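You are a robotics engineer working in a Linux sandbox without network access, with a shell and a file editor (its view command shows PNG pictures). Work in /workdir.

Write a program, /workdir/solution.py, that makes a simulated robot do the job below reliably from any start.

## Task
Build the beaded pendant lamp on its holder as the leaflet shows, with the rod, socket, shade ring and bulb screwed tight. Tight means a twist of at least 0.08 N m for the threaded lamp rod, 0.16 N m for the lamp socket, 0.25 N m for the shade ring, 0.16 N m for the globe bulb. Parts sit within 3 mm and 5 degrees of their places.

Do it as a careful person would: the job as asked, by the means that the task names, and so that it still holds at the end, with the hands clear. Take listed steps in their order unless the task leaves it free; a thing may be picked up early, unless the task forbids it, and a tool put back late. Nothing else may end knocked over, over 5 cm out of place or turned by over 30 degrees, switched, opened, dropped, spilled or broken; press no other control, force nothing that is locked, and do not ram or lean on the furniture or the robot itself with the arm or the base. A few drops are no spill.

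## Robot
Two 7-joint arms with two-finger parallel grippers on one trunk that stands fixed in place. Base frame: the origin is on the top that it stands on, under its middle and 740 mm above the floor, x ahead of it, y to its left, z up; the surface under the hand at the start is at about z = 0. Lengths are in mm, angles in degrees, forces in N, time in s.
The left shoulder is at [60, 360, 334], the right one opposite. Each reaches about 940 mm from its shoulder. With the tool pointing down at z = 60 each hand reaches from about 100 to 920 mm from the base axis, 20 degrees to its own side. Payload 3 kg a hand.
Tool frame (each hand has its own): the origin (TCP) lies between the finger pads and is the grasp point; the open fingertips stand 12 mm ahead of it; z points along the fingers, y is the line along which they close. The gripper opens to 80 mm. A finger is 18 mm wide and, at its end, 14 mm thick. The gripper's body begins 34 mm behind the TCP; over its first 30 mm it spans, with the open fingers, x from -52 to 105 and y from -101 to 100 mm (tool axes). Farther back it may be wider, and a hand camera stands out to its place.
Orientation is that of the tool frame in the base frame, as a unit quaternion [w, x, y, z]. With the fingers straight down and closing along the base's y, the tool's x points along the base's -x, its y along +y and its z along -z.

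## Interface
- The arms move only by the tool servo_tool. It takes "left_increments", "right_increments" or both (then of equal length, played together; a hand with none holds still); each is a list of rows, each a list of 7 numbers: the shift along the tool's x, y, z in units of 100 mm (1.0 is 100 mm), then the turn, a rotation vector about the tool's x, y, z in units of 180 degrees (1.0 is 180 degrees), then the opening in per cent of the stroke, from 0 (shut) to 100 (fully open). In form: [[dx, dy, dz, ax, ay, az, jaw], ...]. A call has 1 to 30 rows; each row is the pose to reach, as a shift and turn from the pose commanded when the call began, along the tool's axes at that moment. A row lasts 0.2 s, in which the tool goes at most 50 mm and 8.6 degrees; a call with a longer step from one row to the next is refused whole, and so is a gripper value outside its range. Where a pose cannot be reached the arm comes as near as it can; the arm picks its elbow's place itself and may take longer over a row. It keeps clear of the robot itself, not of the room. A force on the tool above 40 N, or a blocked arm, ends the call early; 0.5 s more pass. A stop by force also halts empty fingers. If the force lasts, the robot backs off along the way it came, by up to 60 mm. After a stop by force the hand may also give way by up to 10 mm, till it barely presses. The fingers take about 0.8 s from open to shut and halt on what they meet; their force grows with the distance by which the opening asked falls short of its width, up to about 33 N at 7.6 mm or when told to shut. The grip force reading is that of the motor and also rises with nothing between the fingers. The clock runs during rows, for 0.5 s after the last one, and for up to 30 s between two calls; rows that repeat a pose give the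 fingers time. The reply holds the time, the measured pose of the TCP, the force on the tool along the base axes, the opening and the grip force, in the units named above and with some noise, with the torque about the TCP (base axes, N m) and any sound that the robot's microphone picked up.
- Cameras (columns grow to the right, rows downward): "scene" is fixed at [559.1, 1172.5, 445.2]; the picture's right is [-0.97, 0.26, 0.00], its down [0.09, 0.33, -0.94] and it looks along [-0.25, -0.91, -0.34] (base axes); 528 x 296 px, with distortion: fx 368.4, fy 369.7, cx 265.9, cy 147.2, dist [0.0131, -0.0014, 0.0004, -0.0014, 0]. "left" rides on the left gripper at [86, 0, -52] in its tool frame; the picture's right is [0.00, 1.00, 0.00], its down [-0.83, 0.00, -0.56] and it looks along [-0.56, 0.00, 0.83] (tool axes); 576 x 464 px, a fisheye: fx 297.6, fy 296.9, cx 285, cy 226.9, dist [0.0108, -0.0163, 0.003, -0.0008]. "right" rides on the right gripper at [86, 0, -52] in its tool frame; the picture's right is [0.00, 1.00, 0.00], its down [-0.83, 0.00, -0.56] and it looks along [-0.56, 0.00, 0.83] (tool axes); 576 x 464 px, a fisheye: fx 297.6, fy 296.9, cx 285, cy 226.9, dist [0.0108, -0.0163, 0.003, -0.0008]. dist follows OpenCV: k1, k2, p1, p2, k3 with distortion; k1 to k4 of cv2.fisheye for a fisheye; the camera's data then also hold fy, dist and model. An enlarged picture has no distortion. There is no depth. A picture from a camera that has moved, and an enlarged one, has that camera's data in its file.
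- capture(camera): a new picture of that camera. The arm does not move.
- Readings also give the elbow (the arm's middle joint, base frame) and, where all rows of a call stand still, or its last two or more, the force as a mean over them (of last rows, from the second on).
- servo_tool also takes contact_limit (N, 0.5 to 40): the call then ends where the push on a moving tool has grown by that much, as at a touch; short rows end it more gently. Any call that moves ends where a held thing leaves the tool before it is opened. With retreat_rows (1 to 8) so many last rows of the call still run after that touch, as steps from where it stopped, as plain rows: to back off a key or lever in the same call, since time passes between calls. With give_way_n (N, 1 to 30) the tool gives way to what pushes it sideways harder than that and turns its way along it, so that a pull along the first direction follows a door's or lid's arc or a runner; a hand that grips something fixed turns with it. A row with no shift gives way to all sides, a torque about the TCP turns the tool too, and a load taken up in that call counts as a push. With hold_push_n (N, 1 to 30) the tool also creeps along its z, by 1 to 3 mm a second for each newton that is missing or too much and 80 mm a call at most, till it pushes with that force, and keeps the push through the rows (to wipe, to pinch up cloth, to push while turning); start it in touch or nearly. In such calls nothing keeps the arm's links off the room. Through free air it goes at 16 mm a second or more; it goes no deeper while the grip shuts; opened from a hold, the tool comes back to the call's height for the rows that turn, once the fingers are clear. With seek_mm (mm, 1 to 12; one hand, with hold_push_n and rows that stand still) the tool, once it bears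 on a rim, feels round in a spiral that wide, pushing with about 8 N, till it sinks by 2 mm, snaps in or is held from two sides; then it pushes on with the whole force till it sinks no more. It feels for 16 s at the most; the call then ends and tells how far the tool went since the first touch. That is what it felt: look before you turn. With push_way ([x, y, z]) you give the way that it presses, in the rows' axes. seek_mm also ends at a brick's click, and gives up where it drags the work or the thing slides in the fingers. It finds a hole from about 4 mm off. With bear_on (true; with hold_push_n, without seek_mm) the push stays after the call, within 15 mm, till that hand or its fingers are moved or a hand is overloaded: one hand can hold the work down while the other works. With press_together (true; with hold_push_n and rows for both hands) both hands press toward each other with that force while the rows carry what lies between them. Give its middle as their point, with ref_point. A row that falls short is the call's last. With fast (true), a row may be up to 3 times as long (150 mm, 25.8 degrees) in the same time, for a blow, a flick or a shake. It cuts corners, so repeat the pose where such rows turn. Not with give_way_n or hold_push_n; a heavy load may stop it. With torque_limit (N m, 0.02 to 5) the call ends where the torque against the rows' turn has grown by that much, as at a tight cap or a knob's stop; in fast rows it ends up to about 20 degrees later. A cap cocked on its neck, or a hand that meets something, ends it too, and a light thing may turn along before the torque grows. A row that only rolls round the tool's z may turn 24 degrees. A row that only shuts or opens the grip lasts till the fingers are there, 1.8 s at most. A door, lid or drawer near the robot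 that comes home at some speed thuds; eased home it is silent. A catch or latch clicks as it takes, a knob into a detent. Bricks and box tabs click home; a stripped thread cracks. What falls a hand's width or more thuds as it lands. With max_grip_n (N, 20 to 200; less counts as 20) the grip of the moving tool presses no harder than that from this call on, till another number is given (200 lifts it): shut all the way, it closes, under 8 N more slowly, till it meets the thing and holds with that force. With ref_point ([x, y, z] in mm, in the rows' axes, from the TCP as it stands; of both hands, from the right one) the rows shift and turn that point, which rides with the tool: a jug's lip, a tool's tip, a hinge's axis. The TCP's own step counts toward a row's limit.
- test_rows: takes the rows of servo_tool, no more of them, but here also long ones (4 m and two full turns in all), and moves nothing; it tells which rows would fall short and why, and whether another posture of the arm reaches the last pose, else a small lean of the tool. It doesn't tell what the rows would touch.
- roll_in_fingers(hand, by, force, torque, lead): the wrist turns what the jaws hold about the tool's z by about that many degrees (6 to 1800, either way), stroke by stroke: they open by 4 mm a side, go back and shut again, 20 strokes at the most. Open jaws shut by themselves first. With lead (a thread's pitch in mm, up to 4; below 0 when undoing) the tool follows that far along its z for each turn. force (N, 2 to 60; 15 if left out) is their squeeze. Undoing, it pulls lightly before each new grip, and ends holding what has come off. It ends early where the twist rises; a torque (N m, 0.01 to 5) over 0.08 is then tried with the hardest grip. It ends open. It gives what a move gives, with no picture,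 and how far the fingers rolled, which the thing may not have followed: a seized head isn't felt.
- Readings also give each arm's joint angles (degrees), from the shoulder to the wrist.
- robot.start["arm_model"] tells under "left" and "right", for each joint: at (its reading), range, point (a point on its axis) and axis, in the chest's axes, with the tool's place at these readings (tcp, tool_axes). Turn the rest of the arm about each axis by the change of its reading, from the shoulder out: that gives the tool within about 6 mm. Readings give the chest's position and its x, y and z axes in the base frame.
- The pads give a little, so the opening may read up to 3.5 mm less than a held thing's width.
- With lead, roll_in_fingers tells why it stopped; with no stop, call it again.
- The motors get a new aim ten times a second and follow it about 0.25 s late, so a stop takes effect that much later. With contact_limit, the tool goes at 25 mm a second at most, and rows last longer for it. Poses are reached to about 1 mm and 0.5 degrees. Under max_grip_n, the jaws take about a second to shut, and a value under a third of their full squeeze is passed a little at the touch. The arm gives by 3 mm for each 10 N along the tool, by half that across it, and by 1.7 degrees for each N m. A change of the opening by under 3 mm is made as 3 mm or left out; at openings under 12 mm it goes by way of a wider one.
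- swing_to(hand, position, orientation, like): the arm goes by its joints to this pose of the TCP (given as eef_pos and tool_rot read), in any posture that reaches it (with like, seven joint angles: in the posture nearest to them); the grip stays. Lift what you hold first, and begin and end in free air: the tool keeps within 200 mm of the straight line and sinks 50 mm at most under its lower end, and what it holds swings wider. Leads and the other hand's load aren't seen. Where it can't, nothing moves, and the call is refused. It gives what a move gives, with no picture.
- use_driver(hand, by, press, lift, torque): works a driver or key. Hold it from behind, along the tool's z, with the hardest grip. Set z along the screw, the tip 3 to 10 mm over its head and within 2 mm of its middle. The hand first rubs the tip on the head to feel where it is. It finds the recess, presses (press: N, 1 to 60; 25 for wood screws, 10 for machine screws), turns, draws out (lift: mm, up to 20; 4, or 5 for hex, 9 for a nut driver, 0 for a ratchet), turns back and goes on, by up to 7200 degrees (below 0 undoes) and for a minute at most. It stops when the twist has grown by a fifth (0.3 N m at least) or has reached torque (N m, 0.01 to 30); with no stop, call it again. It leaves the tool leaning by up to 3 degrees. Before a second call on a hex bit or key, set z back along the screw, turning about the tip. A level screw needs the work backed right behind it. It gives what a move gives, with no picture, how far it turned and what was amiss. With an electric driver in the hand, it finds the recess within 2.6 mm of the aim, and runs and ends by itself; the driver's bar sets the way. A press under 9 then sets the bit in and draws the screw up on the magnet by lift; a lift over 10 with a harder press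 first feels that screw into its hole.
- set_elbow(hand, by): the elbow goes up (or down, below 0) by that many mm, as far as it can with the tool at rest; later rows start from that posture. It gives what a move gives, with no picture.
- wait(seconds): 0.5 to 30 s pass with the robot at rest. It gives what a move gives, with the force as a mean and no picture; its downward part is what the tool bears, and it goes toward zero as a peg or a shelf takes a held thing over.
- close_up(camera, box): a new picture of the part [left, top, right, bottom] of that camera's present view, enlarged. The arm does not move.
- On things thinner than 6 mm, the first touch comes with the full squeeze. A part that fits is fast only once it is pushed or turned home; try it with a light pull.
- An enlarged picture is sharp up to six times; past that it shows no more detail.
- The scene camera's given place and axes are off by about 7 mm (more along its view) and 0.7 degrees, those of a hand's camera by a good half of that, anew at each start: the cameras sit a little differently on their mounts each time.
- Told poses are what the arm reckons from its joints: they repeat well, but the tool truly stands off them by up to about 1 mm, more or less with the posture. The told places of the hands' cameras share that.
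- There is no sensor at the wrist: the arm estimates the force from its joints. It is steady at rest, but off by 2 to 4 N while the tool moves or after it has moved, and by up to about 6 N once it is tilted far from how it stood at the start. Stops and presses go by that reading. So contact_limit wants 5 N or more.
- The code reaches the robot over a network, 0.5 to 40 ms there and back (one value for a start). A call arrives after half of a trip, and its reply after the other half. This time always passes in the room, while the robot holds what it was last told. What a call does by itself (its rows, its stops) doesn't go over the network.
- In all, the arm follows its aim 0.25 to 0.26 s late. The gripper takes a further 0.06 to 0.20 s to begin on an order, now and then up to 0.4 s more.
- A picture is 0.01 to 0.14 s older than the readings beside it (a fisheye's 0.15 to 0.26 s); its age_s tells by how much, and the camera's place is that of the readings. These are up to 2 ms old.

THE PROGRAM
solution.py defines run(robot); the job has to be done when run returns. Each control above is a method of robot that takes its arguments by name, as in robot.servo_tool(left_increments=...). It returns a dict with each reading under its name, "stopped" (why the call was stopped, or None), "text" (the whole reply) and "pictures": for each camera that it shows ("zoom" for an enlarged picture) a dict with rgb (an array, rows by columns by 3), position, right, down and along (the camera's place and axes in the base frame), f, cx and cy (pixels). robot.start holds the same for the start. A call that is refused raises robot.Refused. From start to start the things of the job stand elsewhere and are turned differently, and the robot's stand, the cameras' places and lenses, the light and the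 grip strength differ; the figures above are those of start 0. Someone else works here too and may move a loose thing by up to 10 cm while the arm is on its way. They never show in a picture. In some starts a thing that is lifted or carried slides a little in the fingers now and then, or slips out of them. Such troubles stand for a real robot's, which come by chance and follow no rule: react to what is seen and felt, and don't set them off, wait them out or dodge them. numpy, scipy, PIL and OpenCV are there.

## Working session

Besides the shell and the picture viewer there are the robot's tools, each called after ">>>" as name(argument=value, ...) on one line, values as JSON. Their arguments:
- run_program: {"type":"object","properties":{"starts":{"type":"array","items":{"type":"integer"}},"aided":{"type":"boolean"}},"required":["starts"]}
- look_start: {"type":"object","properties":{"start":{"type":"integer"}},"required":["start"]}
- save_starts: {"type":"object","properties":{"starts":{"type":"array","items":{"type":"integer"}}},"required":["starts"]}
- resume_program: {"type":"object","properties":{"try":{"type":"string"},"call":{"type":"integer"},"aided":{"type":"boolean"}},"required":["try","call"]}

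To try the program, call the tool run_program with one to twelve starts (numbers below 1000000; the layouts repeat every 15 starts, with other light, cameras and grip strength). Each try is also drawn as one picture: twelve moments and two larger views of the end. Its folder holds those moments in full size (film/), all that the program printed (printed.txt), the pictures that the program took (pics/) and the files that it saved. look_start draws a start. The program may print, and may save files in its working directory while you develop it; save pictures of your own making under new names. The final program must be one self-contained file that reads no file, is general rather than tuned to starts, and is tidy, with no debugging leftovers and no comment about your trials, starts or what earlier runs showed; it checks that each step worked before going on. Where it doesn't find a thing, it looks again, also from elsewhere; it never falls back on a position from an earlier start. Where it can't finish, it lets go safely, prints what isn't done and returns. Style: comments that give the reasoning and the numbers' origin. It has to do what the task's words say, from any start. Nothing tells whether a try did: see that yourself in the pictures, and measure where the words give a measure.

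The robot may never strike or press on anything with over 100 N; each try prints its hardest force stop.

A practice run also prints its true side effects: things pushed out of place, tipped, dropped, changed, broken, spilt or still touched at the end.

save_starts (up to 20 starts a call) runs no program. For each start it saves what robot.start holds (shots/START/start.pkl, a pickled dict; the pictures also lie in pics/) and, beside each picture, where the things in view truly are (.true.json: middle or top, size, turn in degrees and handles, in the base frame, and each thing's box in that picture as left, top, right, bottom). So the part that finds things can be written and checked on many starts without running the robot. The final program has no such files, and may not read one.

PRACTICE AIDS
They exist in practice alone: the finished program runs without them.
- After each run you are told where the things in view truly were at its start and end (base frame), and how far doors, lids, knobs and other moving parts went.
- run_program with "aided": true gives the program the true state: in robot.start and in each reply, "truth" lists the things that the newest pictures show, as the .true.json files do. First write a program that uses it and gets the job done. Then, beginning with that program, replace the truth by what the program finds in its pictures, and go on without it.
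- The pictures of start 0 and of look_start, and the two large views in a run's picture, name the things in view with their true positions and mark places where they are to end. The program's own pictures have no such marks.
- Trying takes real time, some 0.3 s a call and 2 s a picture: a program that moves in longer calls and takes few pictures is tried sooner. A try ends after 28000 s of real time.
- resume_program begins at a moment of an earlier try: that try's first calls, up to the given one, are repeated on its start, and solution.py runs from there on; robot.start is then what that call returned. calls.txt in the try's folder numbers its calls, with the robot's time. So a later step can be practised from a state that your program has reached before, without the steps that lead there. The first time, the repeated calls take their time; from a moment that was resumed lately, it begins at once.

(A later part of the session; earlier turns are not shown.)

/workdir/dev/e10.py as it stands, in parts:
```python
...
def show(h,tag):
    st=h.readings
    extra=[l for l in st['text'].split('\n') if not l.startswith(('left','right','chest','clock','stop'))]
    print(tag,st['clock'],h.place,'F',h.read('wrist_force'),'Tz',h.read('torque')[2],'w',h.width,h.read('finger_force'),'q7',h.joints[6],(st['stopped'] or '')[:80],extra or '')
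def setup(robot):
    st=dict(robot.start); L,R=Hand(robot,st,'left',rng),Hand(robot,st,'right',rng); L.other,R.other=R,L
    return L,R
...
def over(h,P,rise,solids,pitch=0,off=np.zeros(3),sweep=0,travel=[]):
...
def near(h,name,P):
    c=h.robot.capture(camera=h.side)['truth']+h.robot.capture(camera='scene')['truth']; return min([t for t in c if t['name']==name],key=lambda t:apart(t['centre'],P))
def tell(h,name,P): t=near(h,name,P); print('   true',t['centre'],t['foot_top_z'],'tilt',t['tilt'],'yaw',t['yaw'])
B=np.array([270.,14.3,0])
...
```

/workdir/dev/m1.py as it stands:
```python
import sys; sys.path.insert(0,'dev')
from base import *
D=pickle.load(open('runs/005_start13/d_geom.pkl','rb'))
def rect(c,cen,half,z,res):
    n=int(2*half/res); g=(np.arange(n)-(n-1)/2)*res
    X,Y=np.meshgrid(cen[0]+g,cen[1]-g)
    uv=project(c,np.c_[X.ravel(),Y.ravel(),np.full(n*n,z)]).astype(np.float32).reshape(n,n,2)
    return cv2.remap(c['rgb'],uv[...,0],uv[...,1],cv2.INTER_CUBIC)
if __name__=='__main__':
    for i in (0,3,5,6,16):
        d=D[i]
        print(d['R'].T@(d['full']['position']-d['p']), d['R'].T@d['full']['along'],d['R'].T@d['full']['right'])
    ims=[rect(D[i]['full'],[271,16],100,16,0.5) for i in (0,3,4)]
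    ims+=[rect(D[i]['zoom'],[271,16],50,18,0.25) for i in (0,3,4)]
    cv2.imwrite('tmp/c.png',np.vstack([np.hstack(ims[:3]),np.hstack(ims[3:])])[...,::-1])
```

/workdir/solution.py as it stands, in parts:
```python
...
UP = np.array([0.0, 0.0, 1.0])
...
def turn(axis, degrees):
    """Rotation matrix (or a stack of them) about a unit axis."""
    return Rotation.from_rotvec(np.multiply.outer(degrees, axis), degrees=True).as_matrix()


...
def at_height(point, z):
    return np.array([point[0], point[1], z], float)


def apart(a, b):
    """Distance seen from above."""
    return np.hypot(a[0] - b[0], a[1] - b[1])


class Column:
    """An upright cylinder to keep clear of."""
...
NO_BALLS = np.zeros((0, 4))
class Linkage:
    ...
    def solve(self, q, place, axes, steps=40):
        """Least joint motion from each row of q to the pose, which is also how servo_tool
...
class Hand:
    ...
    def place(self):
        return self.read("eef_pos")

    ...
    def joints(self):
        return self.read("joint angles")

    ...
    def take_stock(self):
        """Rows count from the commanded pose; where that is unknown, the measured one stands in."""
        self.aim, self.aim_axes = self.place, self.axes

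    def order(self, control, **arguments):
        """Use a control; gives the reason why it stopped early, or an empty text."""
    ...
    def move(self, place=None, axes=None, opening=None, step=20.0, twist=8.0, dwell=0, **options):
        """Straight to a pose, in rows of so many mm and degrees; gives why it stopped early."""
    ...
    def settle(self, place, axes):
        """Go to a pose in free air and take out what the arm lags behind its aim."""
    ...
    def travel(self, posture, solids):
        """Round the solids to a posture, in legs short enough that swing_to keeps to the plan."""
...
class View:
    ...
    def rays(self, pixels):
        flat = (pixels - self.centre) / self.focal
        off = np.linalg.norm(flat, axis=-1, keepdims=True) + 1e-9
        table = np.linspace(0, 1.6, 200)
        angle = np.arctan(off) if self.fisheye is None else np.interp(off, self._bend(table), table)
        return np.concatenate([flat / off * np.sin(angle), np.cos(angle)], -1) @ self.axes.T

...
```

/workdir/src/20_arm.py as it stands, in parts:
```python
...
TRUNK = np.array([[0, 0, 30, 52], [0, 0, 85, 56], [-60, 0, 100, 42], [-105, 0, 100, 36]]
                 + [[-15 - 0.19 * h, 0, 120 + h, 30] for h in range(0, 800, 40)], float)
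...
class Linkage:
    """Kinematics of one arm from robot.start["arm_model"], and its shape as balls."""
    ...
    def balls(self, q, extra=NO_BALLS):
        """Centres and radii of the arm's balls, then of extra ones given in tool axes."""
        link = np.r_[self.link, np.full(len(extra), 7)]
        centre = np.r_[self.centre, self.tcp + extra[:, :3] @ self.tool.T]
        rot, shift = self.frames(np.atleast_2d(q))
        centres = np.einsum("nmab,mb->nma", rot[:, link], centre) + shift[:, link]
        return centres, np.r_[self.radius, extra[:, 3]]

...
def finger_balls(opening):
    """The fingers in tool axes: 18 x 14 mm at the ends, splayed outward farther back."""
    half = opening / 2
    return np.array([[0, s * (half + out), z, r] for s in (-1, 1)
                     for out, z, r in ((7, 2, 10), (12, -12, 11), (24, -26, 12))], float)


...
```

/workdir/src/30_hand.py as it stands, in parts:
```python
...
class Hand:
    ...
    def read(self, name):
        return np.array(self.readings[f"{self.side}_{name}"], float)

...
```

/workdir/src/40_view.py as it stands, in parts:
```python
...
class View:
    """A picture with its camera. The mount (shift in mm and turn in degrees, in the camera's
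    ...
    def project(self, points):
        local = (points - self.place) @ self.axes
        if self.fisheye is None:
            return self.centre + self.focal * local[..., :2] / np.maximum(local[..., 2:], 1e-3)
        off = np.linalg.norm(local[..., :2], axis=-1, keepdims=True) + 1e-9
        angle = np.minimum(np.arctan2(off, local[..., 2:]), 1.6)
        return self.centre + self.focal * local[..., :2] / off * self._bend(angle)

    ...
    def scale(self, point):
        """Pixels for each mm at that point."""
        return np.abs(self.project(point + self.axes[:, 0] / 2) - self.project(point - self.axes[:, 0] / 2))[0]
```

```bash
cd /workdir; cat dev/e14.py dev/e15.py; cat dev/m2.py dev/m3.py
```

```text
def run(robot):
    L,R=setup(robot)
    LAMP=Column(B,8,216); BULB=Column((400,-372),26,82); SHADE=Column((485,-155),70,40)
    def pick(h,name,P,zg,w,extra,off=np.zeros(3),pitch=0,rise=60,**kw):
        h.load=NO_BALLS; h.move(opening=w+16)
        for k in range(4):
            a=over(h,[P[0],P[1],zg],rise,[LEAF,LAMP,BOARD]+extra,pitch,off); G=a.place
            t=near(h,name,P)
            if apart(t['centre'],P)>1.5: print('MOVED',t); P=t['centre']; continue
            h.move(G+[0,0,10]); h.move(G,step=5,contact_limit=8); h.move(opening=0,dwell=2,**kw); show(h,'grip '+name); 
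            try: h.move(G+[0,0,rise],step=15); tell(h,name,P); robot.close_up(camera=h.side,box=[185,260,385,460]); return
            except Trouble: h.move(opening=w+16); t=near(h,name,P); print('LOST',t); P=t['centre']
    def thread(h,name,P,zg,w,hgt,low,load=NO_BALLS,extra=[],rise=60,pitch=0):
        pick(h,name,P,zg,w,extra,rise=rise,pitch=pitch)
        h.load=np.array([[0,0,zg-hgt/2,max(w,hgt)/2]]) if not len(load) else load
        over(h,B+[0,0,216+zg],25,[LEAF,BOARD],pitch,travel=[LAMP])
        h.move(B+[0,0,216+zg+3]); h.move(B+[0,0,low],step=4,contact_limit=8); show(h,'down')
        h.move(opening=w+14,dwell=3); tell(h,name,B); h.load=NO_BALLS
        h.move(B+[0,0,260])
    R.move(opening=30); L.travel(np.array([-30,-25,0,130,0,75,-30.]),[LEAF])
    LAMP=Column((400,-314),8,208)
    a=over(R,[400,-314,195],60,[LEAF,BULB],travel=[LAMP]); R.move(a.place,contact_limit=8); R.move(opening=0,dwell=2); R.move([400,-314,250],step=10)
    R.load=np.array([[0,0,z,9.] for z in range(20,180,20)])
    over(R,B+[0,0,195-14+35+8],25,[LEAF,BULB],sweep=80,travel=[BOARD])
    R.move(B+[0,0,195-14+35+4]); R.move(B+[0,0,195-14+35-8],step=2,contact_limit=6); show(R,'touch'); R.load=NO_BALLS
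    for by in (1800,1800,1800,1800):
        st=R.order('roll_in_fingers',hand='right',by=by,force=20,torque=0.14,lead=1.0); show(R,f'roll {by}'); tell(R,'threaded lamp rod',B)
        if 'twist' in st: break
    R.take_stock(); R.opening=R.width; R.move(R.place+60*UP)
    LAMP=Column(B,8,216)
    thread(L,'pendant canopy',(461,463),41.5,27,40,190,np.array([[35*np.cos(a),35*np.sin(a),27,27] for a in np.arange(0,6.2,.78)]))
    ex=[Column(B,62,40),Column(B,27,200)]
    thread(L,'brass collar',(280,111),13.5,24,12,190,extra=ex)
    thread(L,'large ribbed bead',(317,320),21,51,42,190,extra=ex)
    thread(L,'brass collar',(365,99),13.5,24,12,190,extra=ex+[Column((369,45),12,12)])
    thread(L,'medium ribbed bead',(179,451),17.5,42,35,190,extra=ex,rise=45,pitch=-10)
    thread(L,'brass collar',(369,45),13.5,24,12,190,extra=ex)
    thread(L,'small ribbed bead',(400,319),14,34,28,188,extra=ex)
    thread(R,'socket cup',(168,-124),15.5,47,14,215,extra=ex,pitch=-15)
    robot.capture(camera='right')
    def screw(h,name,torque,lead,force=20):
        for i in range(5):
            st=h.order('roll_in_fingers',hand=h.side,by=1800,force=force,torque=torque,lead=lead); show(h,'roll'); tell(h,name,B)
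            if st: break
        h.take_stock(); h.opening=h.width; h.load=NO_BALLS
        R.move(R.place+60*UP); robot.capture(camera='right'); robot.close_up(camera='right',box=[185,130,385,330])
    pick(R,'lamp socket',(347,-213),40,37,ex+[BULB,SHADE]); R.load=np.array([[0,0,20,30.]])
    over(R,B+[0,0,216+40],25,[LEAF,BOARD],sweep=85,travel=[LAMP])
    R.move(B+[0,0,216+40+3]); R.move(B+[0,0,238],step=2,contact_limit=6); show(R,'touch'); tell(R,'lamp socket',B)
    screw(R,'lamp socket',0.24,1.0)
    LAMP=Column(B,25,252); off=np.array([0,68.5,0])
    pick(R,'drum shade',(485,-155),31,10,ex+[BULB],off=off)
    R.load=np.array([[50*np.cos(a),68.5+50*np.sin(a),11,27] for a in np.arange(0,6.2,.52)])
    a=over(R,B+[0,0,252+31],25,[LEAF,BOARD],off=off,travel=[LAMP]); tell(R,'drum shade',B); robot.capture(camera='right')
    R.move(a.place+[0,0,3]); R.move(a.place+[0,0,-45],step=3,contact_limit=6); show(R,'touch'); tell(R,'drum shade',B)
    R.move(opening=22,dwell=3); tell(R,'drum shade',B); R.load=NO_BALLS; R.move(R.place+60*UP); robot.capture(camera='right'); robot.close_up(camera='right',box=[185,130,385,330])
    LAMP=Column(B,72,262)
    pick(R,'shade ring',(230,-287),13.5,52,ex+[BULB]); R.load=np.array([[0,0,7,28.]])
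    over(R,B+[0,0,252+13.5],25,[LEAF,BOARD],sweep=85,travel=[LAMP])
    R.move(B+[0,0,252+13.5+3]); R.move(B+[0,0,230],step=2,contact_limit=6); show(R,'touch'); tell(R,'shade ring',B); robot.capture(camera='right')
    screw(R,'shade ring',0.35,1.5)
    pick(R,'globe bulb',(400,-372),58,48,ex); R.load=np.array([[0,0,0,26.],[0,0,38,18]])
    over(R,B+[0,0,252+52],25,[LEAF,BOARD],sweep=85,travel=[LAMP])
    R.move(B+[0,0,252+52+3]); R.move(B+[0,0,270],step=2,contact_limit=6); show(R,'touch'); tell(R,'globe bulb',B); robot.capture(camera='right')
    screw(R,'globe bulb',0.24,3.0)
    for n in ('threaded lamp rod','socket cup','lamp socket','drum shade','shade ring'): tell(R,n,B)
def run(robot):
    L,R=setup(robot)
    LAMP=Column(B,8,216); BULB=Column((400,-372),26,82); SHADE=Column((485,-155),70,40)
    def pick(h,name,P,zg,w,extra,off=np.zeros(3),pitch=0,rise=60,**kw):
        h.load=NO_BALLS; h.move(opening=w+16)
        for k in range(4):
            a=over(h,[P[0],P[1],zg],rise,[LEAF,LAMP,BOARD]+extra,pitch,off); G=a.place
            t=near(h,name,P)
            if apart(t['centre'],P)>1.5: print('MOVED',t); P=t['centre']; continue
            h.move(G+[0,0,10]); h.move(G,step=5,contact_limit=8); h.move(opening=0,dwell=2,**kw); show(h,'grip '+name); 
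            try: h.move(G+[0,0,rise],step=15); tell(h,name,P); robot.close_up(camera=h.side,box=[185,260,385,460]); return
            except Trouble: h.move(opening=w+16); t=near(h,name,P); print('LOST',t); P=t['centre']; assert t['tilt']<9
    def thread(h,name,P,zg,w,hgt,low,load=NO_BALLS,extra=[],rise=60,pitch=0):
        pick(h,name,P,zg,w,extra,rise=rise,pitch=pitch)
        h.load=np.array([[0,0,zg-hgt/2,max(w,hgt)/2]]) if not len(load) else load
        over(h,B+[0,0,216+zg],25,[LEAF,BOARD],pitch,travel=[LAMP])
        h.move(B+[0,0,216+zg+3]); h.move(B+[0,0,low],step=4,contact_limit=8); show(h,'down')
        h.move(opening=w+14,dwell=3); tell(h,name,B); h.load=NO_BALLS
        h.move(B+[0,0,260])
    R.move(opening=30); L.travel(np.array([-30,-25,0,130,0,75,-30.]),[LEAF])
    LAMP=Column((400,-314),8,208)
    a=over(R,[400,-314,195],60,[LEAF,BULB],travel=[LAMP]); R.move(a.place,contact_limit=8); R.move(opening=0,dwell=2); R.move([400,-314,250],step=10)
    R.load=np.array([[0,0,z,9.] for z in range(20,180,20)])
    over(R,B+[0,0,195-14+35+8],25,[LEAF,BULB],sweep=80,travel=[BOARD])
    R.move(B+[0,0,195-14+35+4]); R.move(B+[0,0,195-14+35-8],step=2,contact_limit=6); show(R,'touch'); R.load=NO_BALLS
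    for by in (1800,1800,1800,1800):
        st=R.order('roll_in_fingers',hand='right',by=by,force=20,torque=0.14,lead=1.0); show(R,f'roll {by}'); tell(R,'threaded lamp rod',B)
        if 'twist' in st: break
    R.take_stock(); R.opening=R.width; R.move(R.place+60*UP)
    LAMP=Column(B,8,216)
    ex=[]
    def screw(h,name,torque,lead,force=20):
        for i in range(5):
            st=h.order('roll_in_fingers',hand=h.side,by=1800,force=force,torque=torque,lead=lead); show(h,'roll'); tell(h,name,B)
            if st: assert 'twist' in st; break
        h.take_stock(); h.opening=h.width; h.load=NO_BALLS
        R.move(R.place+60*UP); robot.capture(camera='right'); robot.close_up(camera='right',box=[185,130,385,330])
    pick(R,'lamp socket',(347,-213),40,37,ex+[BULB,SHADE]); R.load=np.array([[0,0,20,30.]])
    over(R,B+[0,0,216+40],25,[LEAF,BOARD],sweep=85,travel=[LAMP])
    R.move(B+[0,0,216+40+3]); R.move(B+[0,0,238],step=2,contact_limit=6); show(R,'touch'); tell(R,'lamp socket',B)
    screw(R,'lamp socket',0.24,1.0)
    LAMP=Column(B,25,252); off=np.array([0,68.5,0])
    pick(R,'drum shade',(485,-155),31,10,ex+[BULB],off=off)
    R.load=np.array([[50*np.cos(a),68.5+50*np.sin(a),11,27] for a in np.arange(0,6.2,.52)])
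    a=over(R,B+[0,0,252+31],25,[LEAF,BOARD],off=off,travel=[LAMP]); tell(R,'drum shade',B); robot.capture(camera='right')
    R.move(a.place+[0,0,3]); R.move(a.place+[0,0,-45],step=3,contact_limit=6); show(R,'touch'); tell(R,'drum shade',B)
    R.move(opening=22,dwell=3); tell(R,'drum shade',B); R.load=NO_BALLS; R.move(R.place+60*UP); robot.capture(camera='right'); robot.close_up(camera='right',box=[185,130,385,330])
    LAMP=Column(B,72,262)
    pick(R,'shade ring',(230,-287),13.5,52,ex+[BULB]); R.load=np.array([[0,0,7,28.]])
    over(R,B+[0,0,252+13.5],25,[LEAF,BOARD],sweep=85,travel=[LAMP])
    R.move(B+[0,0,252+13.5+3]); R.move(B+[0,0,230],step=2,contact_limit=6); show(R,'touch'); tell(R,'shade ring',B); robot.capture(camera='right')
    screw(R,'shade ring',0.35,1.5)
    pick(R,'globe bulb',(400,-372),58,48,ex); R.load=np.array([[0,0,0,26.],[0,0,38,18]])
    over(R,B+[0,0,252+52],25,[LEAF,BOARD],sweep=85,travel=[LAMP])
    R.move(B+[0,0,252+52+3]); R.move(B+[0,0,270],step=2,contact_limit=6); show(R,'touch'); tell(R,'globe bulb',B); robot.capture(camera='right')
    screw(R,'globe bulb',0.24,3.0)
    for n in ('threaded lamp rod','socket cup','lamp socket','drum shade','shade ring'): tell(R,n,B)
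import sys; sys.path.insert(0,'dev')
from m1 import *
from scipy.optimize import least_squares
from scipy.ndimage import map_coordinates, gaussian_filter
def corr(c,x):
    c=dict(c); Rc=np.c_[c['right'],c['down'],c['along']]
    U,_,V=np.linalg.svd(Rc); Rc=U@V
    c['position']=c['position']+Rc@x[:3]; Rc=Rc@Rot.from_rotvec(x[3:],degrees=True).as_matrix()
    c['right'],c['down'],c['along']=Rc.T
    return c
def circ(c,cen,z,r,search,sign,res=0.15):
    im=rect(c,cen,r+search+2,z,res).astype(np.float32).mean(2)
    g=np.log(gaussian_filter(im,1.5)+10); gy,gx=np.gradient(g)
    n=int(r/res)+4; yy,xx=np.mgrid[-n:n+1,-n:n+1]; d=np.hypot(xx,yy)+1e-9; w=np.exp(-0.5*((d-r/res)/1.5)**2)
    m=np.hypot(gx,gy); k=1/(m+0.03)
    s=sign*(cv2.filter2D(gx*k,-1,(w*xx/d).astype(np.float32))+cv2.filter2D(gy*k,-1,(w*yy/d).astype(np.float32)))/w.sum()
    N=len(s); e=int(r/res); s[:e]=s[-e:]=-1; s[:,:e]=s[:,-e:]=-1
    i,j=np.unravel_index(s.argmax(),s.shape)
    return np.array([cen[0]+(j-(N-1)/2)*res,cen[1]-(i-(N-1)/2)*res,z]),s.max()
if __name__=='__main__':
    L0=np.array([[202,85,16],[340,85,16],[202,-53,16],[340,-53,16],[271,53,18],[271,-21,18],[271,16,34.]])
    obs=[]
    for i in list(range(7))+list(range(16,23)):
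        d=D[i]
        for k,P in enumerate(L0):
            c=d['full'] if k<4 else d['zoom']
            Q,s=circ(c,P,P[2],3.7 if k<6 else 5.3,6,1)
            if s>0.2: obs.append((i,k,c,project(c,Q)[0]))
    def res(x,which=None):
        out=[]
        for i,k,c,uv in obs:
            cc=corr(c,x[:6] if i<10 else x[6:12]); P=x[12:].reshape(-1,3)[k]+(x[-0:][:0].sum())
            out.append((project(cc,P)[0]-uv)/c['f']*np.linalg.norm(P-c['position']))
        return np.ravel(out)
    r=least_squares(res,np.r_[np.zeros(12),L0.ravel()],loss='soft_l1',f_scale=0.3)
    print(r.x[:12].reshape(2,6)); print(r.x[12:].reshape(-1,3)); e=np.linalg.norm(res(r.x).reshape(-1,2),axis=1); print(len(e),np.percentile(e,[50,75,90,100]))
    np.save('tmp/he13.npy',r.x[:12].reshape(2,6))
    allobs=obs
    for nm,sel in (('right',lambda i:i<10),('left',lambda i:i>10)):
        obs=[o for o in allobs if sel(o[0])]
        r=least_squares(res,np.r_[np.zeros(12),L0.ravel()],loss='soft_l1',f_scale=0.3)
        print(nm,r.x[:12].reshape(2,6)); print(r.x[12:].reshape(-1,3)[[0,3,4,5,6]]); e=np.linalg.norm(res(r.x).reshape(-1,2),axis=1); print(len(e),np.percentile(e,[50,75,90,100]))
import sys; sys.path.insert(0,'dev')
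from m2 import *
from scipy.ndimage import maximum_filter
HE={'right':np.array([-2.2,-0.15,0.4,0.2,0.27,0.1]),'left':np.array([-0.65,2.4,8.8,-0.1,0.18,0.])}
def grad(c,s=1.2):
    g=np.log(gaussian_filter(c['rgb'].astype(np.float32).mean(2),s)+10); gy,gx=np.gradient(g); return gx,gy
def rzmap(c,cen,rs,zs):
    gx,gy=grad(c); a=np.linspace(0,2*np.pi,120,endpoint=False); M=np.zeros((len(zs),len(rs)))
    for i,z in enumerate(zs):
        P=np.stack([cen[0]+rs[:,None]*np.cos(a),cen[1]+rs[:,None]*np.sin(a),np.full((len(rs),120),z)],-1)
        uv=project(c,P.reshape(-1,3)).reshape(len(rs),120,2); t=np.roll(uv,1,1)-np.roll(uv,-1,1); t/=np.linalg.norm(t,axis=2,keepdims=True)
        X=map_coordinates(gx,[uv[...,1],uv[...,0]],order=1); Y=map_coordinates(gy,[uv[...,1],uv[...,0]],order=1)
        n=np.abs(X*t[...,1]-Y*t[...,0]); M[i]=(n/(np.hypot(X,Y)+0.02)).mean(1)
    return M
if __name__=='__main__':
  out=[]
  for i,cen,zt,rt,R,H in [(7,(168,-124),14,23.3,26,14),(10,(347,-213),48,18,25,48),(11,(230,-287),13,19,28,13),(12,(485,-155),40,69.5,72,40),(23,(280,111),12,5.7,13,12),(25,(317,320),42,7,27,42),(27,(400,319),28,7,18,28),(29,(461,463),40,7,62,40),(0,(270,14.3),35,9.8,12,35)]:
    c=corr(D[i]['zoom'],HE[D[i]['h']])
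    rs=np.arange(3,R,0.1 if R<40 else 0.2); zs=np.arange(-1,H+2,0.25)
    best=max(((rzmap(c,(cen[0]+dx,cen[1]+dy),rs[(rs>rt-3)&(rs<rt+3)],[zt]).max(),dx,dy) for dx in np.arange(-1.5,1.6,.3) for dy in np.arange(-1.5,1.6,.3)))
    cc=(cen[0]+best[1],cen[1]+best[2])
    M=rzmap(c,cc,rs,zs)
    pk=np.argwhere((M==maximum_filter(M,(9,7)))&(M>0.25)); pk=sorted(pk,key=lambda p:-M[tuple(p)])[:10]
    print(D[i]['tag'],np.round(best,2),[(round(float(rs[j]),1),float(zs[k]),round(float(M[k,j]),2)) for k,j in pk])
```

```bash
cd /workdir; cat > dev/m10.py <<'E'
import pickle,glob,sys
exec(''.join(open(f).read() for f in sorted(glob.glob('src/[124]*.py'))))
D=pickle.load(open('runs/022_start0/shapes.pkl','rb'))
S=pickle.load(open('shots/0/start.pkl','rb'))
out=[]
for i,d in enumerate(D):
    if d is None: continue
    v=View(d['zoom'],np.zeros(6)); im=np.ascontiguousarray(v.rgb[...,::-1])
    if i<5:
        a=Linkage(S,'right'); C,r=a.balls(np.array(d['st']['right_joint angles']),finger_balls(50)); B=np.c_[C[0],r][np.r_[a.link,[7]*6]>=7]
    else: B=TRUNK
    for b in B:
        uv=v.project(b[:3]); cv2.circle(im,tuple(uv.astype(int).tolist()),int(b[3]*v.scale(b[:3])),(0,0,255),1)
    out.append(im)
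print(len(out))
while len(out)%3: out.append(out[0]*0)
cv2.imwrite('tmp/a.png',np.vstack([np.hstack(out[i:i+3]) for i in range(0,len(out),3)]))
E
python dev/m10.py
```

```text
9
```

View /workdir/tmp/a.png

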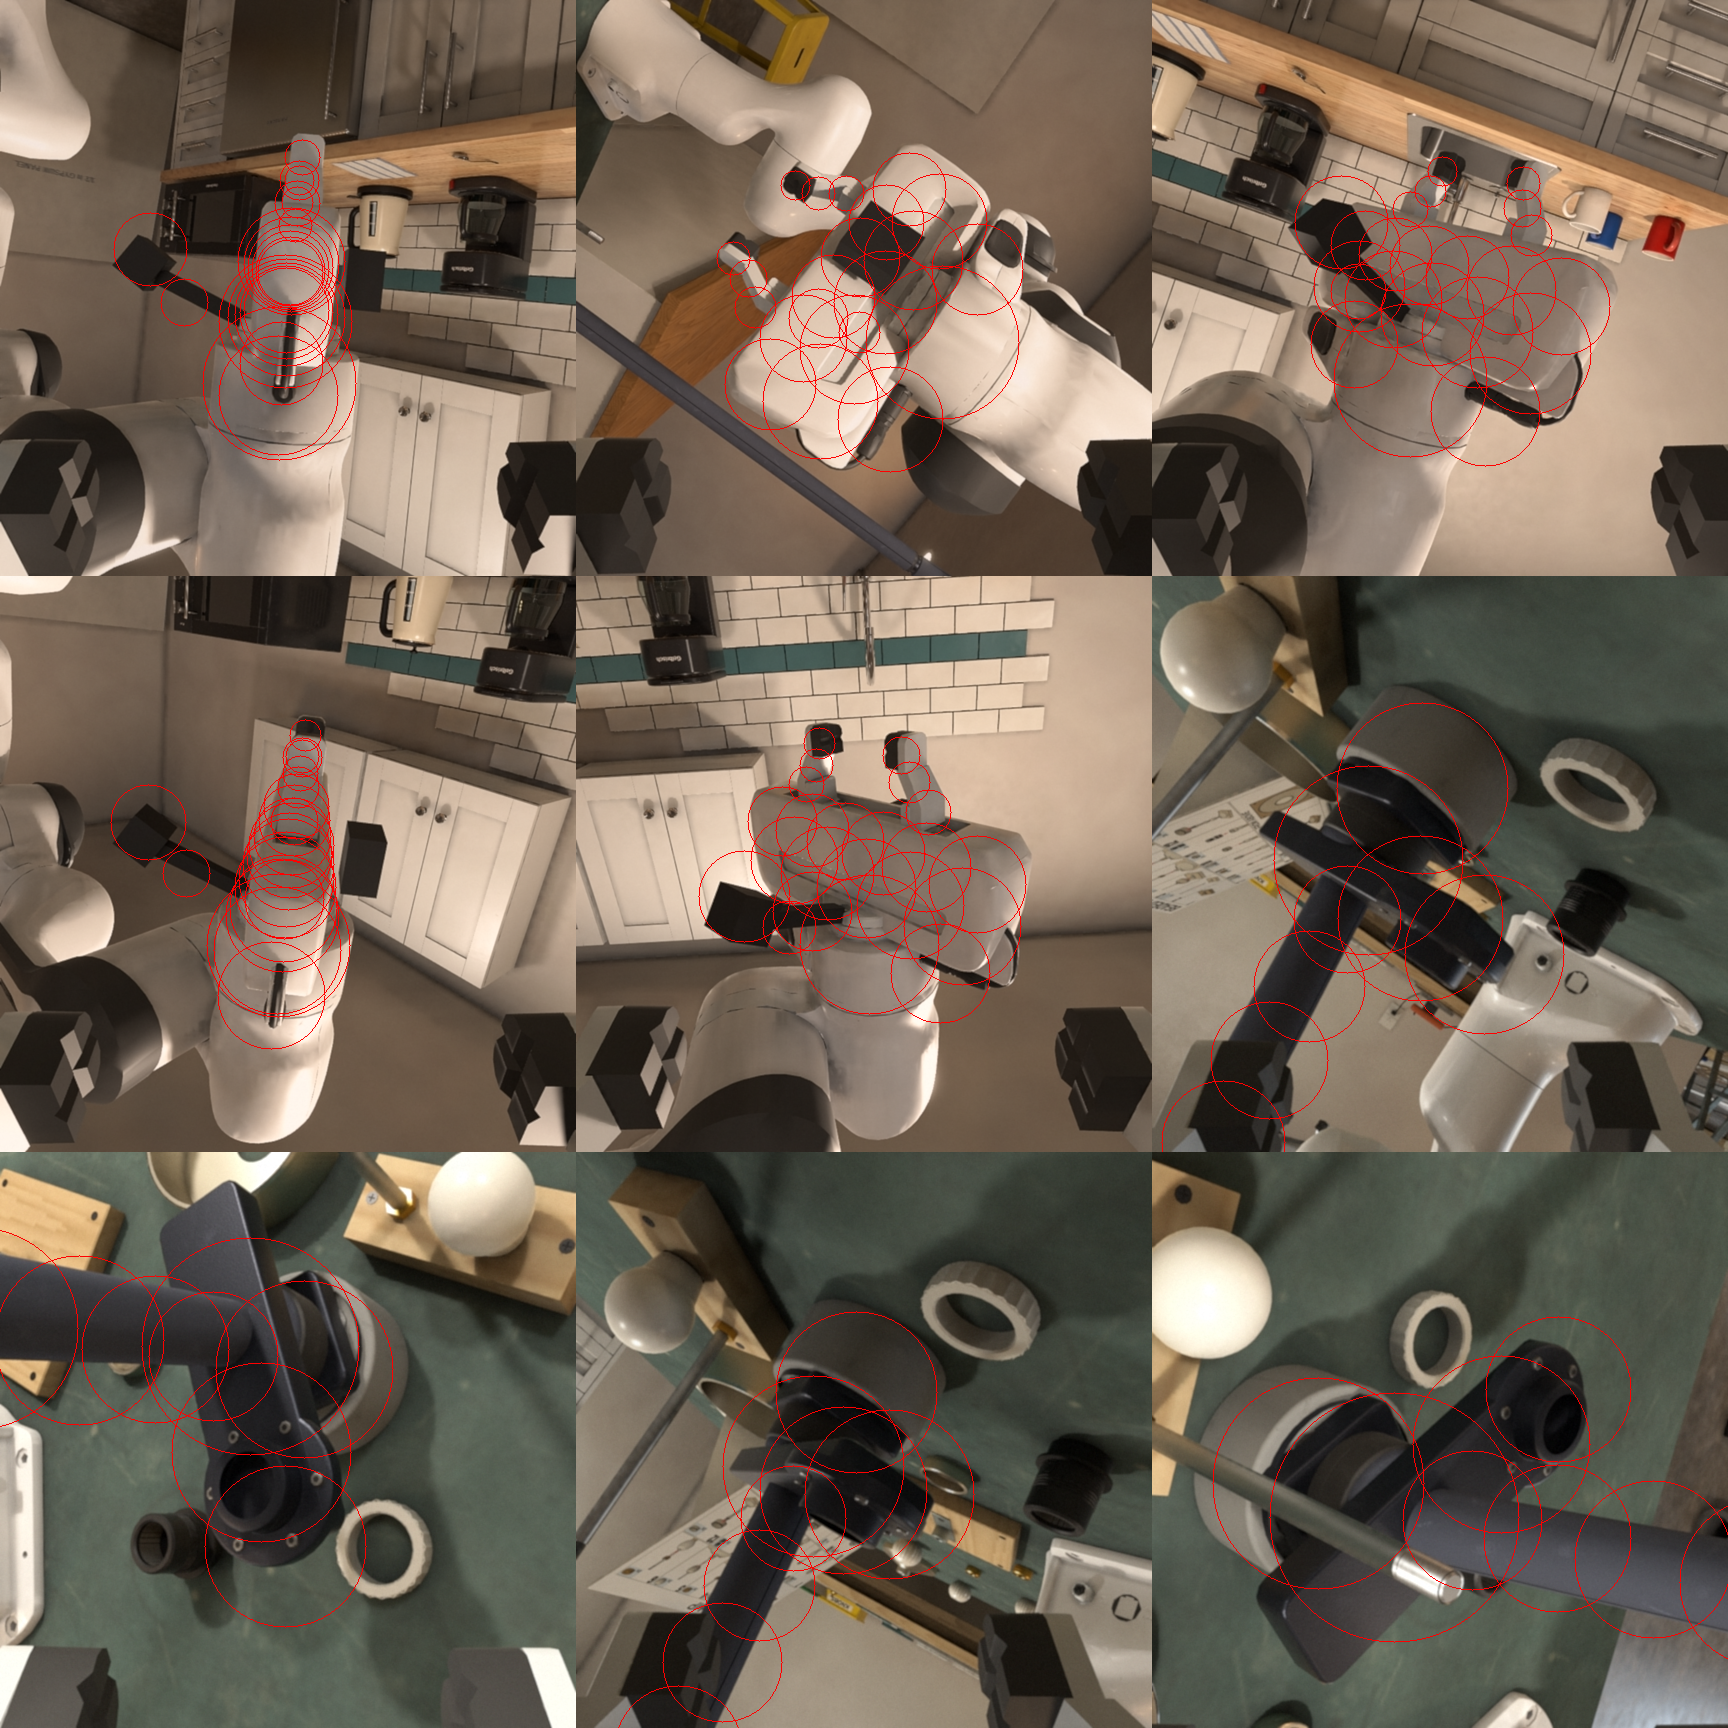

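```bash
cd /workdir; cat > dev/m11.py <<'E'
import pickle,glob,sys
exec(''.join(open(f).read() for f in sorted(glob.glob('src/[124]*.py'))))
np.set_printoptions(precision=1,suppress=True)
D=[d for d in pickle.load(open('runs/022_start0/shapes.pkl','rb')) if d]
V=[View(d['zoom'],np.zeros(6)) for d in D]
def tri(*obs):
    A=np.zeros((3,3)); b=np.zeros(3)
    for i,(u,v) in obs:
        r=V[i].rays(np.array([u%576,v%576],float)); M=np.eye(3)-np.outer(r,r); A+=M; b+=M@V[i].place
    p=np.linalg.solve(A,b); return p,[V[i].project(p)-np.array(uv)%576 for i,uv in obs]
print('front corner -y',tri((6,(230,1183)),(8,(1262,1600)),(5,(1265,825))))
print('front corner +y',tri((6,(162,1228)),(8,(1310,1680))))
print('boss',tri((6,(250,1490)),(8,(1552,1422))))
# black box seen from the side, on the plane y_tool=+-20
st=D[3]['st']; P=np.array(st['right_eef_pos']); A=Rotation.from_quat(np.roll(st['right_tool_rot'],-1)).as_matrix()
for i,pts in ((3,[(346,821),(382,824),(388,840),(380,896),(342,893)]),(0,[(345,248),(378,248),(382,310),(345,310)])):
  for uv in pts:
    r=A.T@V[i].rays(np.array(uv,float)%576); c=A.T@(V[i].place-P)
    print(i,uv,[c+r*(y-c[1])/r[1] for y in (20,-20)])
for uv in [(146,805),(111,838),(130,858),(178,833)]:
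    r=A.T@V[3].rays(np.array(uv,float)%576); c=A.T@(V[3].place-P); print('cam',[c+r*(y-c[1])/r[1] for y in (14,-14)])
E
python dev/m11.py
cat > dev/e18.py <<'E'
def run(robot):
    L,R=setup(robot)
    LAMP=Column(B,8,216); BULB=Column((400,-372),26,82); SHADE=Column((485,-155),70,40)
    def pick(h,name,P,zg,w,extra,off=np.zeros(3),pitch=0,rise=60,**kw):
        h.load=NO_BALLS; h.move(opening=w+16)
        for k in range(4):
            a=over(h,[P[0],P[1],zg],rise,[LEAF,LAMP,BOARD]+extra,pitch,off); G=a.place
            t=near(h,name,P)
            if apart(t['centre'],P)>1.5: print('MOVED',t); P=t['centre']; continue
            h.move(G+[0,0,10]); h.move(G,step=5,contact_limit=8); h.move(opening=0,dwell=2,**kw); show(h,'grip '+name); 
            try: h.move(G+[0,0,rise],step=15); return
            except Trouble: h.move(opening=w+16); t=near(h,name,P); print('LOST',t); P=t['centre']; assert t['tilt']<9
    def tries(h,name,ztouch,depth,offs):
        for o in offs:
            P=B+h.aim_axes@[o[0],o[1],0]*[1,1,0]
            h.settle(P+[0,0,ztouch+4],h.aim_axes); t=near(h,name,B); e=np.array(t['centre'][:2])-B[:2]
            st=h.move(P+[0,0,ztouch-depth],step=2,contact_limit=6); print(name,o,'true off',e,'sank',round(ztouch-h.place[2],1),h.read('wrist_force'),st[:30])
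            if ztouch-h.place[2]<depth-3:
                t0=h.readings['clock']
                st=h.move(hold_push_n=8,seek_mm=5); show(h,'   seek'); print('   ',st,h.readings['clock']-t0,'sank',ztouch-h.place[2],h.place-B); tell(h,name,B)
            h.move(at_height(h.place,ztouch+4),step=5)
    R.move(opening=30); L.travel(np.array([-30,-25,0,130,0,75,-30.]),[LEAF])
    LAMP=Column((400,-314),8,208)
    a=over(R,[400,-314,195],60,[LEAF,BULB],travel=[LAMP]); R.move(a.place,contact_limit=8); R.move(opening=0,dwell=2); R.move([400,-314,250],step=10)
    R.load=np.array([[0,0,z,9.] for z in range(20,180,20)])
    over(R,B+[0,0,195-14+35+8],25,[LEAF,BULB],sweep=80,travel=[BOARD])
    tries(R,'threaded lamp rod',216,8,[(1,0),(0,2),(2,0),(0,-3),(-3,0)])
    R.settle(B+[0,0,220],R.aim_axes); R.move(B+[0,0,208],step=2,contact_limit=6); show(R,'touch'); R.load=NO_BALLS
    R.move(opening=40,dwell=3); R.order('wait',seconds=3); tell(R,'threaded lamp rod',B); R.move(opening=0,dwell=3);  tell(R,'threaded lamp rod',B)
    for by in (1800,1800,1800,1800):
        st=R.order('roll_in_fingers',hand='right',by=by,force=20,torque=0.14,lead=1.0); show(R,f'roll {by}'); tell(R,'threaded lamp rod',B)
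        if 'twist' in st: break
    R.take_stock(); R.opening=R.width
    def probe(h,name,limit):
        h.move(axes=turn(UP,h.joints[6]-20)@h.aim_axes); h.move(opening=0,dwell=4); h.order('wait',seconds=0.5); t0=h.read('torque')[2]; out=[]; tell(h,name,B)
        for i in range(14):
            h.move(axes=turn(UP,-1.5)@h.aim_axes,dwell=2); out.append((round(h.read('torque')[2]-t0,3),near(h,name,B)['yaw']))
            if abs(out[-1][0])>limit: break
        print('probe',[(float(a),b) for a,b in out]); h.move(opening=h.width+12,dwell=3)
    probe(R,'threaded lamp rod',0.2)
    R.move(R.place+60*UP)
    LAMP=Column(B,8,216)
    def thread(h,name,P,zg,w,hgt,low,offs,load=NO_BALLS,extra=[],rise=60,pitch=0):
        pick(h,name,P,zg,w,extra,rise=rise,pitch=pitch)
        h.load=np.array([[0,0,zg-hgt/2,max(w,hgt)/2]]) if not len(load) else load
        over(h,B+[0,0,216+zg],25,[LEAF,BOARD],pitch,travel=[LAMP])
        tries(h,name,216+zg,12,offs)
        h.settle(B+[0,0,216+zg+3],h.aim_axes); h.move(B+[0,0,low],step=4,contact_limit=8); show(h,'down')
        h.move(opening=w+14,dwell=3); tell(h,name,B); h.load=NO_BALLS
        h.move(B+[0,0,260])
    O=[(1,0),(0,1.5),(-2,0),(0,-3),(3,0)]
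    thread(L,'pendant canopy',(461,463),41.5,27,40,190,O,np.array([[35*np.cos(a),35*np.sin(a),27,27] for a in np.arange(0,6.2,.78)]))
    ex=[Column(B,62,40),Column(B,27,200)]
    thread(L,'brass collar',(280,111),13.5,24,12,190,O,extra=ex)
    thread(L,'large ribbed bead',(317,320),21,51,42,190,O,extra=ex)
E
cat src/[1234]*.py dev/e10.py dev/e18.py > solution.py
```

```text
front corner -y (array([ 75.5, -25.9, 100.2]), [array([8.3, 3. ]), array([ 3.9, 10.3]), array([-1.6,  0.2])])
front corner +y (array([ 76.1,  19.8, 103.3]), [array([6.1, 0.5]), array([4.2, 6.8])])
boss (array([-80.1,  -1.2, 115.9]), [array([4., 0.]), array([1.8, 3.2])])
3 (346, 821) [array([-27.8,  20. , -31.6]), array([-31.8, -20. , -44.6])]
3 (382, 824) [array([-47.5,  20. , -30.7]), array([-54.2, -20. , -43.6])]
3 (388, 840) [array([-52.4,  20. , -39.4]), array([-59.9, -20. , -53.5])]
3 (380, 896) [array([-54.4,  20. , -74. ]), array([-62.2, -20. , -93. ])]
3 (342, 893) [array([-32.5,  20. , -75.2]), array([-37.1, -20. , -94.4])]
0 (345, 248) [array([-29.3,  20. , -43.7]), array([-33.1, -20. , -40.3])]
0 (378, 248) [array([-48.1,  20. , -41.8]), array([-54.3, -20. , -38.1])]
0 (382, 310) [array([-53.9,  20. , -76.8]), array([-60.9, -20. , -77.6])]
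0 (345, 310) [array([-32.9,  20. , -78.9]), array([-37.1, -20. , -80. ])]
cam [array([ 84.1,  14. , -39.3]), array([ 92.4, -14. , -48.9])]
cam [array([104.4,  14. , -62. ]), array([114.6, -14. , -73.9])]
cam [array([ 93.2,  14. , -73.1]), array([102.4, -14. , -86.1])]
cam [array([ 65.5,  14. , -53.6]), array([ 71.9, -14. , -64.7])]
```

>>> run_program(starts=[28], aided=true)

```text
start 28: the program ran to its end; ended at 265 s after 284 calls; force stops 0; side effects: none; picture: runs/023_start28/film.png
truly, at the start (base frame, mm): pendant canopy middle [461.0, 463.0, 20.0], turned -77.0 degrees; brass collar middle [369.0, 45.0, 6.0], turned -95.0 degrees; large ribbed bead middle [317.0, 320.0, 21.0], turned -80.0 degrees; brass collar middle [280.0, 111.0, 6.0], turned -58.0 degrees; medium ribbed bead middle [179.0, 451.0, 18.0], turned -86.0 degrees; brass collar middle [365.0, 99.0, 6.0], turned -90.0 degrees; small ribbed bead middle [400.0, 319.0, 14.0], turned -92.0 degrees; socket cup middle [168.0, -124.0, 7.0], turned -85.0 degrees; drum shade middle [485.0, -155.0, 20.0], turned -79.0 degrees; threaded lamp rod middle [400.0, -314.0, 111.0], turned -90.0 degrees; lamp socket middle [347.0, -213.0, 24.0], turned -62.0 degrees; shade ring middle [230.0, -287.0, 7.0], turned -78.0 degrees; globe bulb middle [400.0, -372.0, 44.0], turned -90.0 degrees; leaflet middle [564.0, 159.0, 133.0], turned -93.0 degrees
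truly, at the end (base frame, mm): pendant canopy middle [263.0, 25.0, 44.0], turned -123.0 degrees; brass collar middle [369.0, 45.0, 6.0], turned -95.0 degrees; large ribbed bead middle [404.0, -24.0, 24.0], turned -137.0 degrees; brass collar middle [308.0, -38.0, 24.0], turned 89.0 degrees; medium ribbed bead middle [179.0, 451.0, 18.0], turned -86.0 degrees; brass collar middle [365.0, 99.0, 6.0], turned -90.0 degrees; small ribbed bead middle [400.0, 319.0, 14.0], turned -92.0 degrees; socket cup middle [168.0, -124.0, 7.0], turned -85.0 degrees; drum shade middle [485.0, -155.0, 20.0], turned -79.0 degrees; threaded lamp rod middle [143.0, -18.0, 16.0], turned 134.0 degrees; lamp socket middle [347.0, -213.0, 24.0], turned -62.0 degrees; shade ring middle [230.0, -287.0, 7.0], turned -78.0 degrees; globe bulb middle [400.0, -372.0, 44.0], turned -90.0 degrees; leaflet middle [565.0, 159.0, 133.0], turned -93.0 degrees
w -77.0
roll 1800 91.9 [269.9  14.  213.9] F [-0.8  2.9 -0.4] Tz 0.15 w 0.0 24.3 q7 10.7 the jaws are shut, and hold nothing ['fingers rolled: 0.0', 'strokes: 0']
   true [146.0, -26.0, 17.0] [-7.0, 40.0] tilt 97 yaw -77.0
roll 1800 93.9 [269.9  14.  213.9] F [-0.7  2.9 -0.5] Tz 0.17 w 0.0 24.5 q7 10.7 the jaws are shut, and hold nothing ['fingers rolled: 0.0', 'strokes: 0']
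   true [146.0, -26.0, 17.0] [-7.0, 40.0] tilt 97 yaw -77.0
   true [146.0, -26.0, 17.0] [-7.0, 40.0] tilt 97 yaw -77.0
probe [(0.03, -77.0), (-0.02, -77.0), (-0.04, -77.0), (-0.05, -77.0), (-0.09, -77.0), (-0.1, -77.0), (-0.1, -77.0), (-0.07, -77.0), (-0.05, -77.0), (-0.01, -77.0), (-0.01, -77.0), (0.02, -77.0), (0.01, -77.0), (-0.01, -77.0)]
grip pendant canopy 124.8 [461.1 463.2  41.5] F [1.4 1.5 0.8] Tz 0.01 w 26.8 35.9 q7 -34.9  
pendant canopy (1, 0) true off [0.  0.7] sank 12.3 [ 0.4  0.1 -0.3] 
pendant canopy (0, 1.5) true off [ 1.  -0.3] sank 11.7 [ 0.2  0.2 -0.4] 
pendant canopy (-2, 0) true off [ 0.  -2.3] sank 11.8 [ 0.6  0.6 -0.3] 
pendant canopy (0, -3) true off [-3.  -1.3] sank 12.3 [ 0.5  1.6 -0.9] 
pendant canopy (3, 0) true off [-2.   2.7] sank 12.1 [ 0.  -0.2 -1.2] 
down 169.3 [269.9  14.7 190.1] F [1.7 0.7 0.2] Tz 0.02 w 26.8 36.3 q7 -15.4  
   true [271.0, 22.0, 44.0] [15.0, 74.0] tilt 6 yaw -124.0
grip brass collar 180.8 [279.9 111.6  13.3] F [ 1.3 -1.2  0.2] Tz -0.05 w 23.1 36.3 q7 -26.0  
brass collar (1, 0) true off [ 0.  -0.3] sank 12.1 [1.2 1.1 0.1] 
brass collar (0, 1.5) true off [ 1.  -0.3] sank 11.4 [ 1.2  0.3 -0.6] 
brass collar (-2, 0) true off [ 1.  -2.3] sank 11.6 [1.  1.4 0.5] 
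brass collar (0, -3) true off [-2.  -2.3] sank 11.4 [ 1.2 -0.1 -0.4] 
brass collar (3, 0) true off [-1.   1.7] sank 11.3 [1.3 0.  0. ] 
down 214.6 [270.   14.2 189.9] F [ 0.5 -0.7  0.3] Tz 0.07 w 23.1 36.1 q7 -15.9  
   true [308.0, -38.0, 24.0] [18.0, 30.0] tilt 180 yaw 89.0
grip large ribbed bead 228.7 [316.8 320.2  21.6] F [ 1.2  0.5 -0.1] Tz 0.07 w 49.5 35.5 q7 26.3  
large ribbed bead (1, 0) true off [-1.   0.7] sank 12.1 [ 1.9 -0.5 -0.5] 
large ribbed bead (0, 1.5) true off [1.  0.7] sank 12.1 [ 2.2 -0.5 -0.3] 
large ribbed bead (-2, 0) true off [ 1.  -1.3] sank 12.2 [ 2.  -0.4 -0.7] 
large ribbed bead (0, -3) true off [-2.  -2.3] sank 11.8 [ 1.7 -0.1 -1.5] 
large ribbed bead (3, 0) true off [-3.   0.7] sank 12.1 [ 1.3 -0.6 -1.2] 
down 261.9 [269.9  14.5 189.9] F [ 0.8 -1.4 -0.9] Tz -0.02 w 49.5 36.1 q7 14.5  
   true [404.0, -24.0, 24.0] [-14.0, 61.0] tilt 34 yaw -138.0
```

```bash
cd /workdir; head -20 runs/023_start28/printed.txt | cut -c1-420
```

```text
threaded lamp rod (1, 0) true off [-1.  -0.3] sank 7.1 [ 2.8  4.2 -2.8] stopped in row 7 (right hand):
threaded lamp rod (0, 2) true off [-2.   1.7] sank 6.8 [ 0.7 -0.9  0.2] stopped in row 6 (right hand):
threaded lamp rod (2, 0) true off [-1.  -1.3] sank 6.6 [1.6 3.  0.2] stopped in row 7 (right hand):
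threaded lamp rod (0, -3) true off [ 2.  -0.3] sank 0.5 [ 0.   3.1 -1. ] stopped in row 5 (right hand):
   seek 53.2 [269.9   7.8 215. ] F [-0.3  2.4  3.6] Tz 0.14 w 9.5 36.4 q7 9.6  ['the right tool went since the first touch: [-3.1, -4.8, -0.7]']
     17.200000000000003 sank 1.0 [ -0.1  -6.5 215. ]
   true [271.0, 11.0, 131.0] [34.0, 228.0] tilt 2 yaw -25.0
threaded lamp rod (-3, 0) true off [4.  4.7] sank 1.0 [-1.8  1.2 -1.9] stopped in row 5 (right hand):
   seek 74.1 [268.5  19.9 214. ] F [-0.8 -1.9  6. ] Tz 0.06 w 9.5 36.2 q7 11.1  ['the right tool went since the first touch: [-4.2, 2.4, -0.7]']
     17.099999999999994 sank 2.0 [ -1.5   5.6 214. ]
   true [272.0, 21.0, 131.0] [34.0, 228.0] tilt 2 yaw -25.0
touch 78.8 [270.6  14.6 214.2] F [-1.3  2.6  0.6] Tz 0.22 w 9.5 36.3 q7 10.2 stopped in row 5 (right hand): the force on the tool changed by as much as was a 
   true [146.0, -26.0, 17.0] [-7.0, 40.0] tilt 97 yaw -77.0
   true [146.0, -26.0, 17.0] [-7.0, 40.0] tilt 97 yaw -77.0
roll 1800 87.8 [269.9  14.  213.9] F [-0.8  2.9 -0.5] Tz 0.15 w 0.0 24.6 q7 10.7 the jaws are shut, and hold nothing ['fingers rolled: 0.0', 'strokes: 0']
   true [146.0, -26.0, 17.0] [-7.0, 40.0] tilt 97 yaw -77.0
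roll 1800 89.8 [269.9  14.  213.9] F [-0.7  2.9 -0.5] Tz 0.17 w 0.0 25.0 q7 10.7 the jaws are shut, and hold nothing ['fingers rolled: 0.0', 'strokes: 0']
   true [146.0, -26.0, 17.0] [-7.0, 40.0] tilt 97 yaw -77.0
roll 1800 91.9 [269.9  14.  213.9] F [-0.8  2.9 -0.4] Tz 0.15 w 0.0 24.3 q7 10.7 the jaws are shut, and hold nothing ['fingers rolled: 0.0', 'strokes: 0']
   true [146.0, -26.0, 17.0] [-7.0, 40.0] tilt 97 yaw -77.0
```

```bash
cd /workdir; python - <<'E'
s=open('dev/e18.py').read()
s=s.replace("    tries(R,'threaded lamp rod',216,8,[(1,0),(0,2),(2,0),(0,-3),(-3,0)])\n","")
s=s.replace("    probe(R,'threaded lamp rod',0.2)\n","")
s=s.replace("        if 'twist' in st: break\n","        if st: assert 'twist' in st; break\n")
open('dev/e18.py','w').write(s)
s=open('dev/e15.py').read()
s=s.replace("""    R.take_stock(); R.opening=R.width; R.move(R.place+60*UP)
""","""    def more(h,name,ts,lead):
        for t in ts:
            st=h.order('roll_in_fingers',hand=h.side,by=90,force=20,torque=t,lead=lead); show(h,f'more {t}'); tell(h,name,B)
            if 'crack' in h.readings['text']: break
    more(R,'threaded lamp rod',(0.14,0.2,0.3,0.45,0.7),1)
    R.take_stock(); R.opening=R.width; R.move(R.place+60*UP)
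""")
s=s.replace("        h.take_stock(); h.opening=h.width; h.load=NO_BALLS\n","        more(h,name,torque*np.array([1,1.4,2,2.8,4,6]),lead)\n        h.take_stock(); h.opening=h.width; h.load=NO_BALLS\n")
s=s.replace("0.35,1.5","0.35,2.0").replace("0.24,3.0","0.24,3.6")
open('dev/e19.py','w').write(s)
E
cat src/[1234]*.py dev/e10.py dev/e18.py > solution.py
```

```text
(no output)
```

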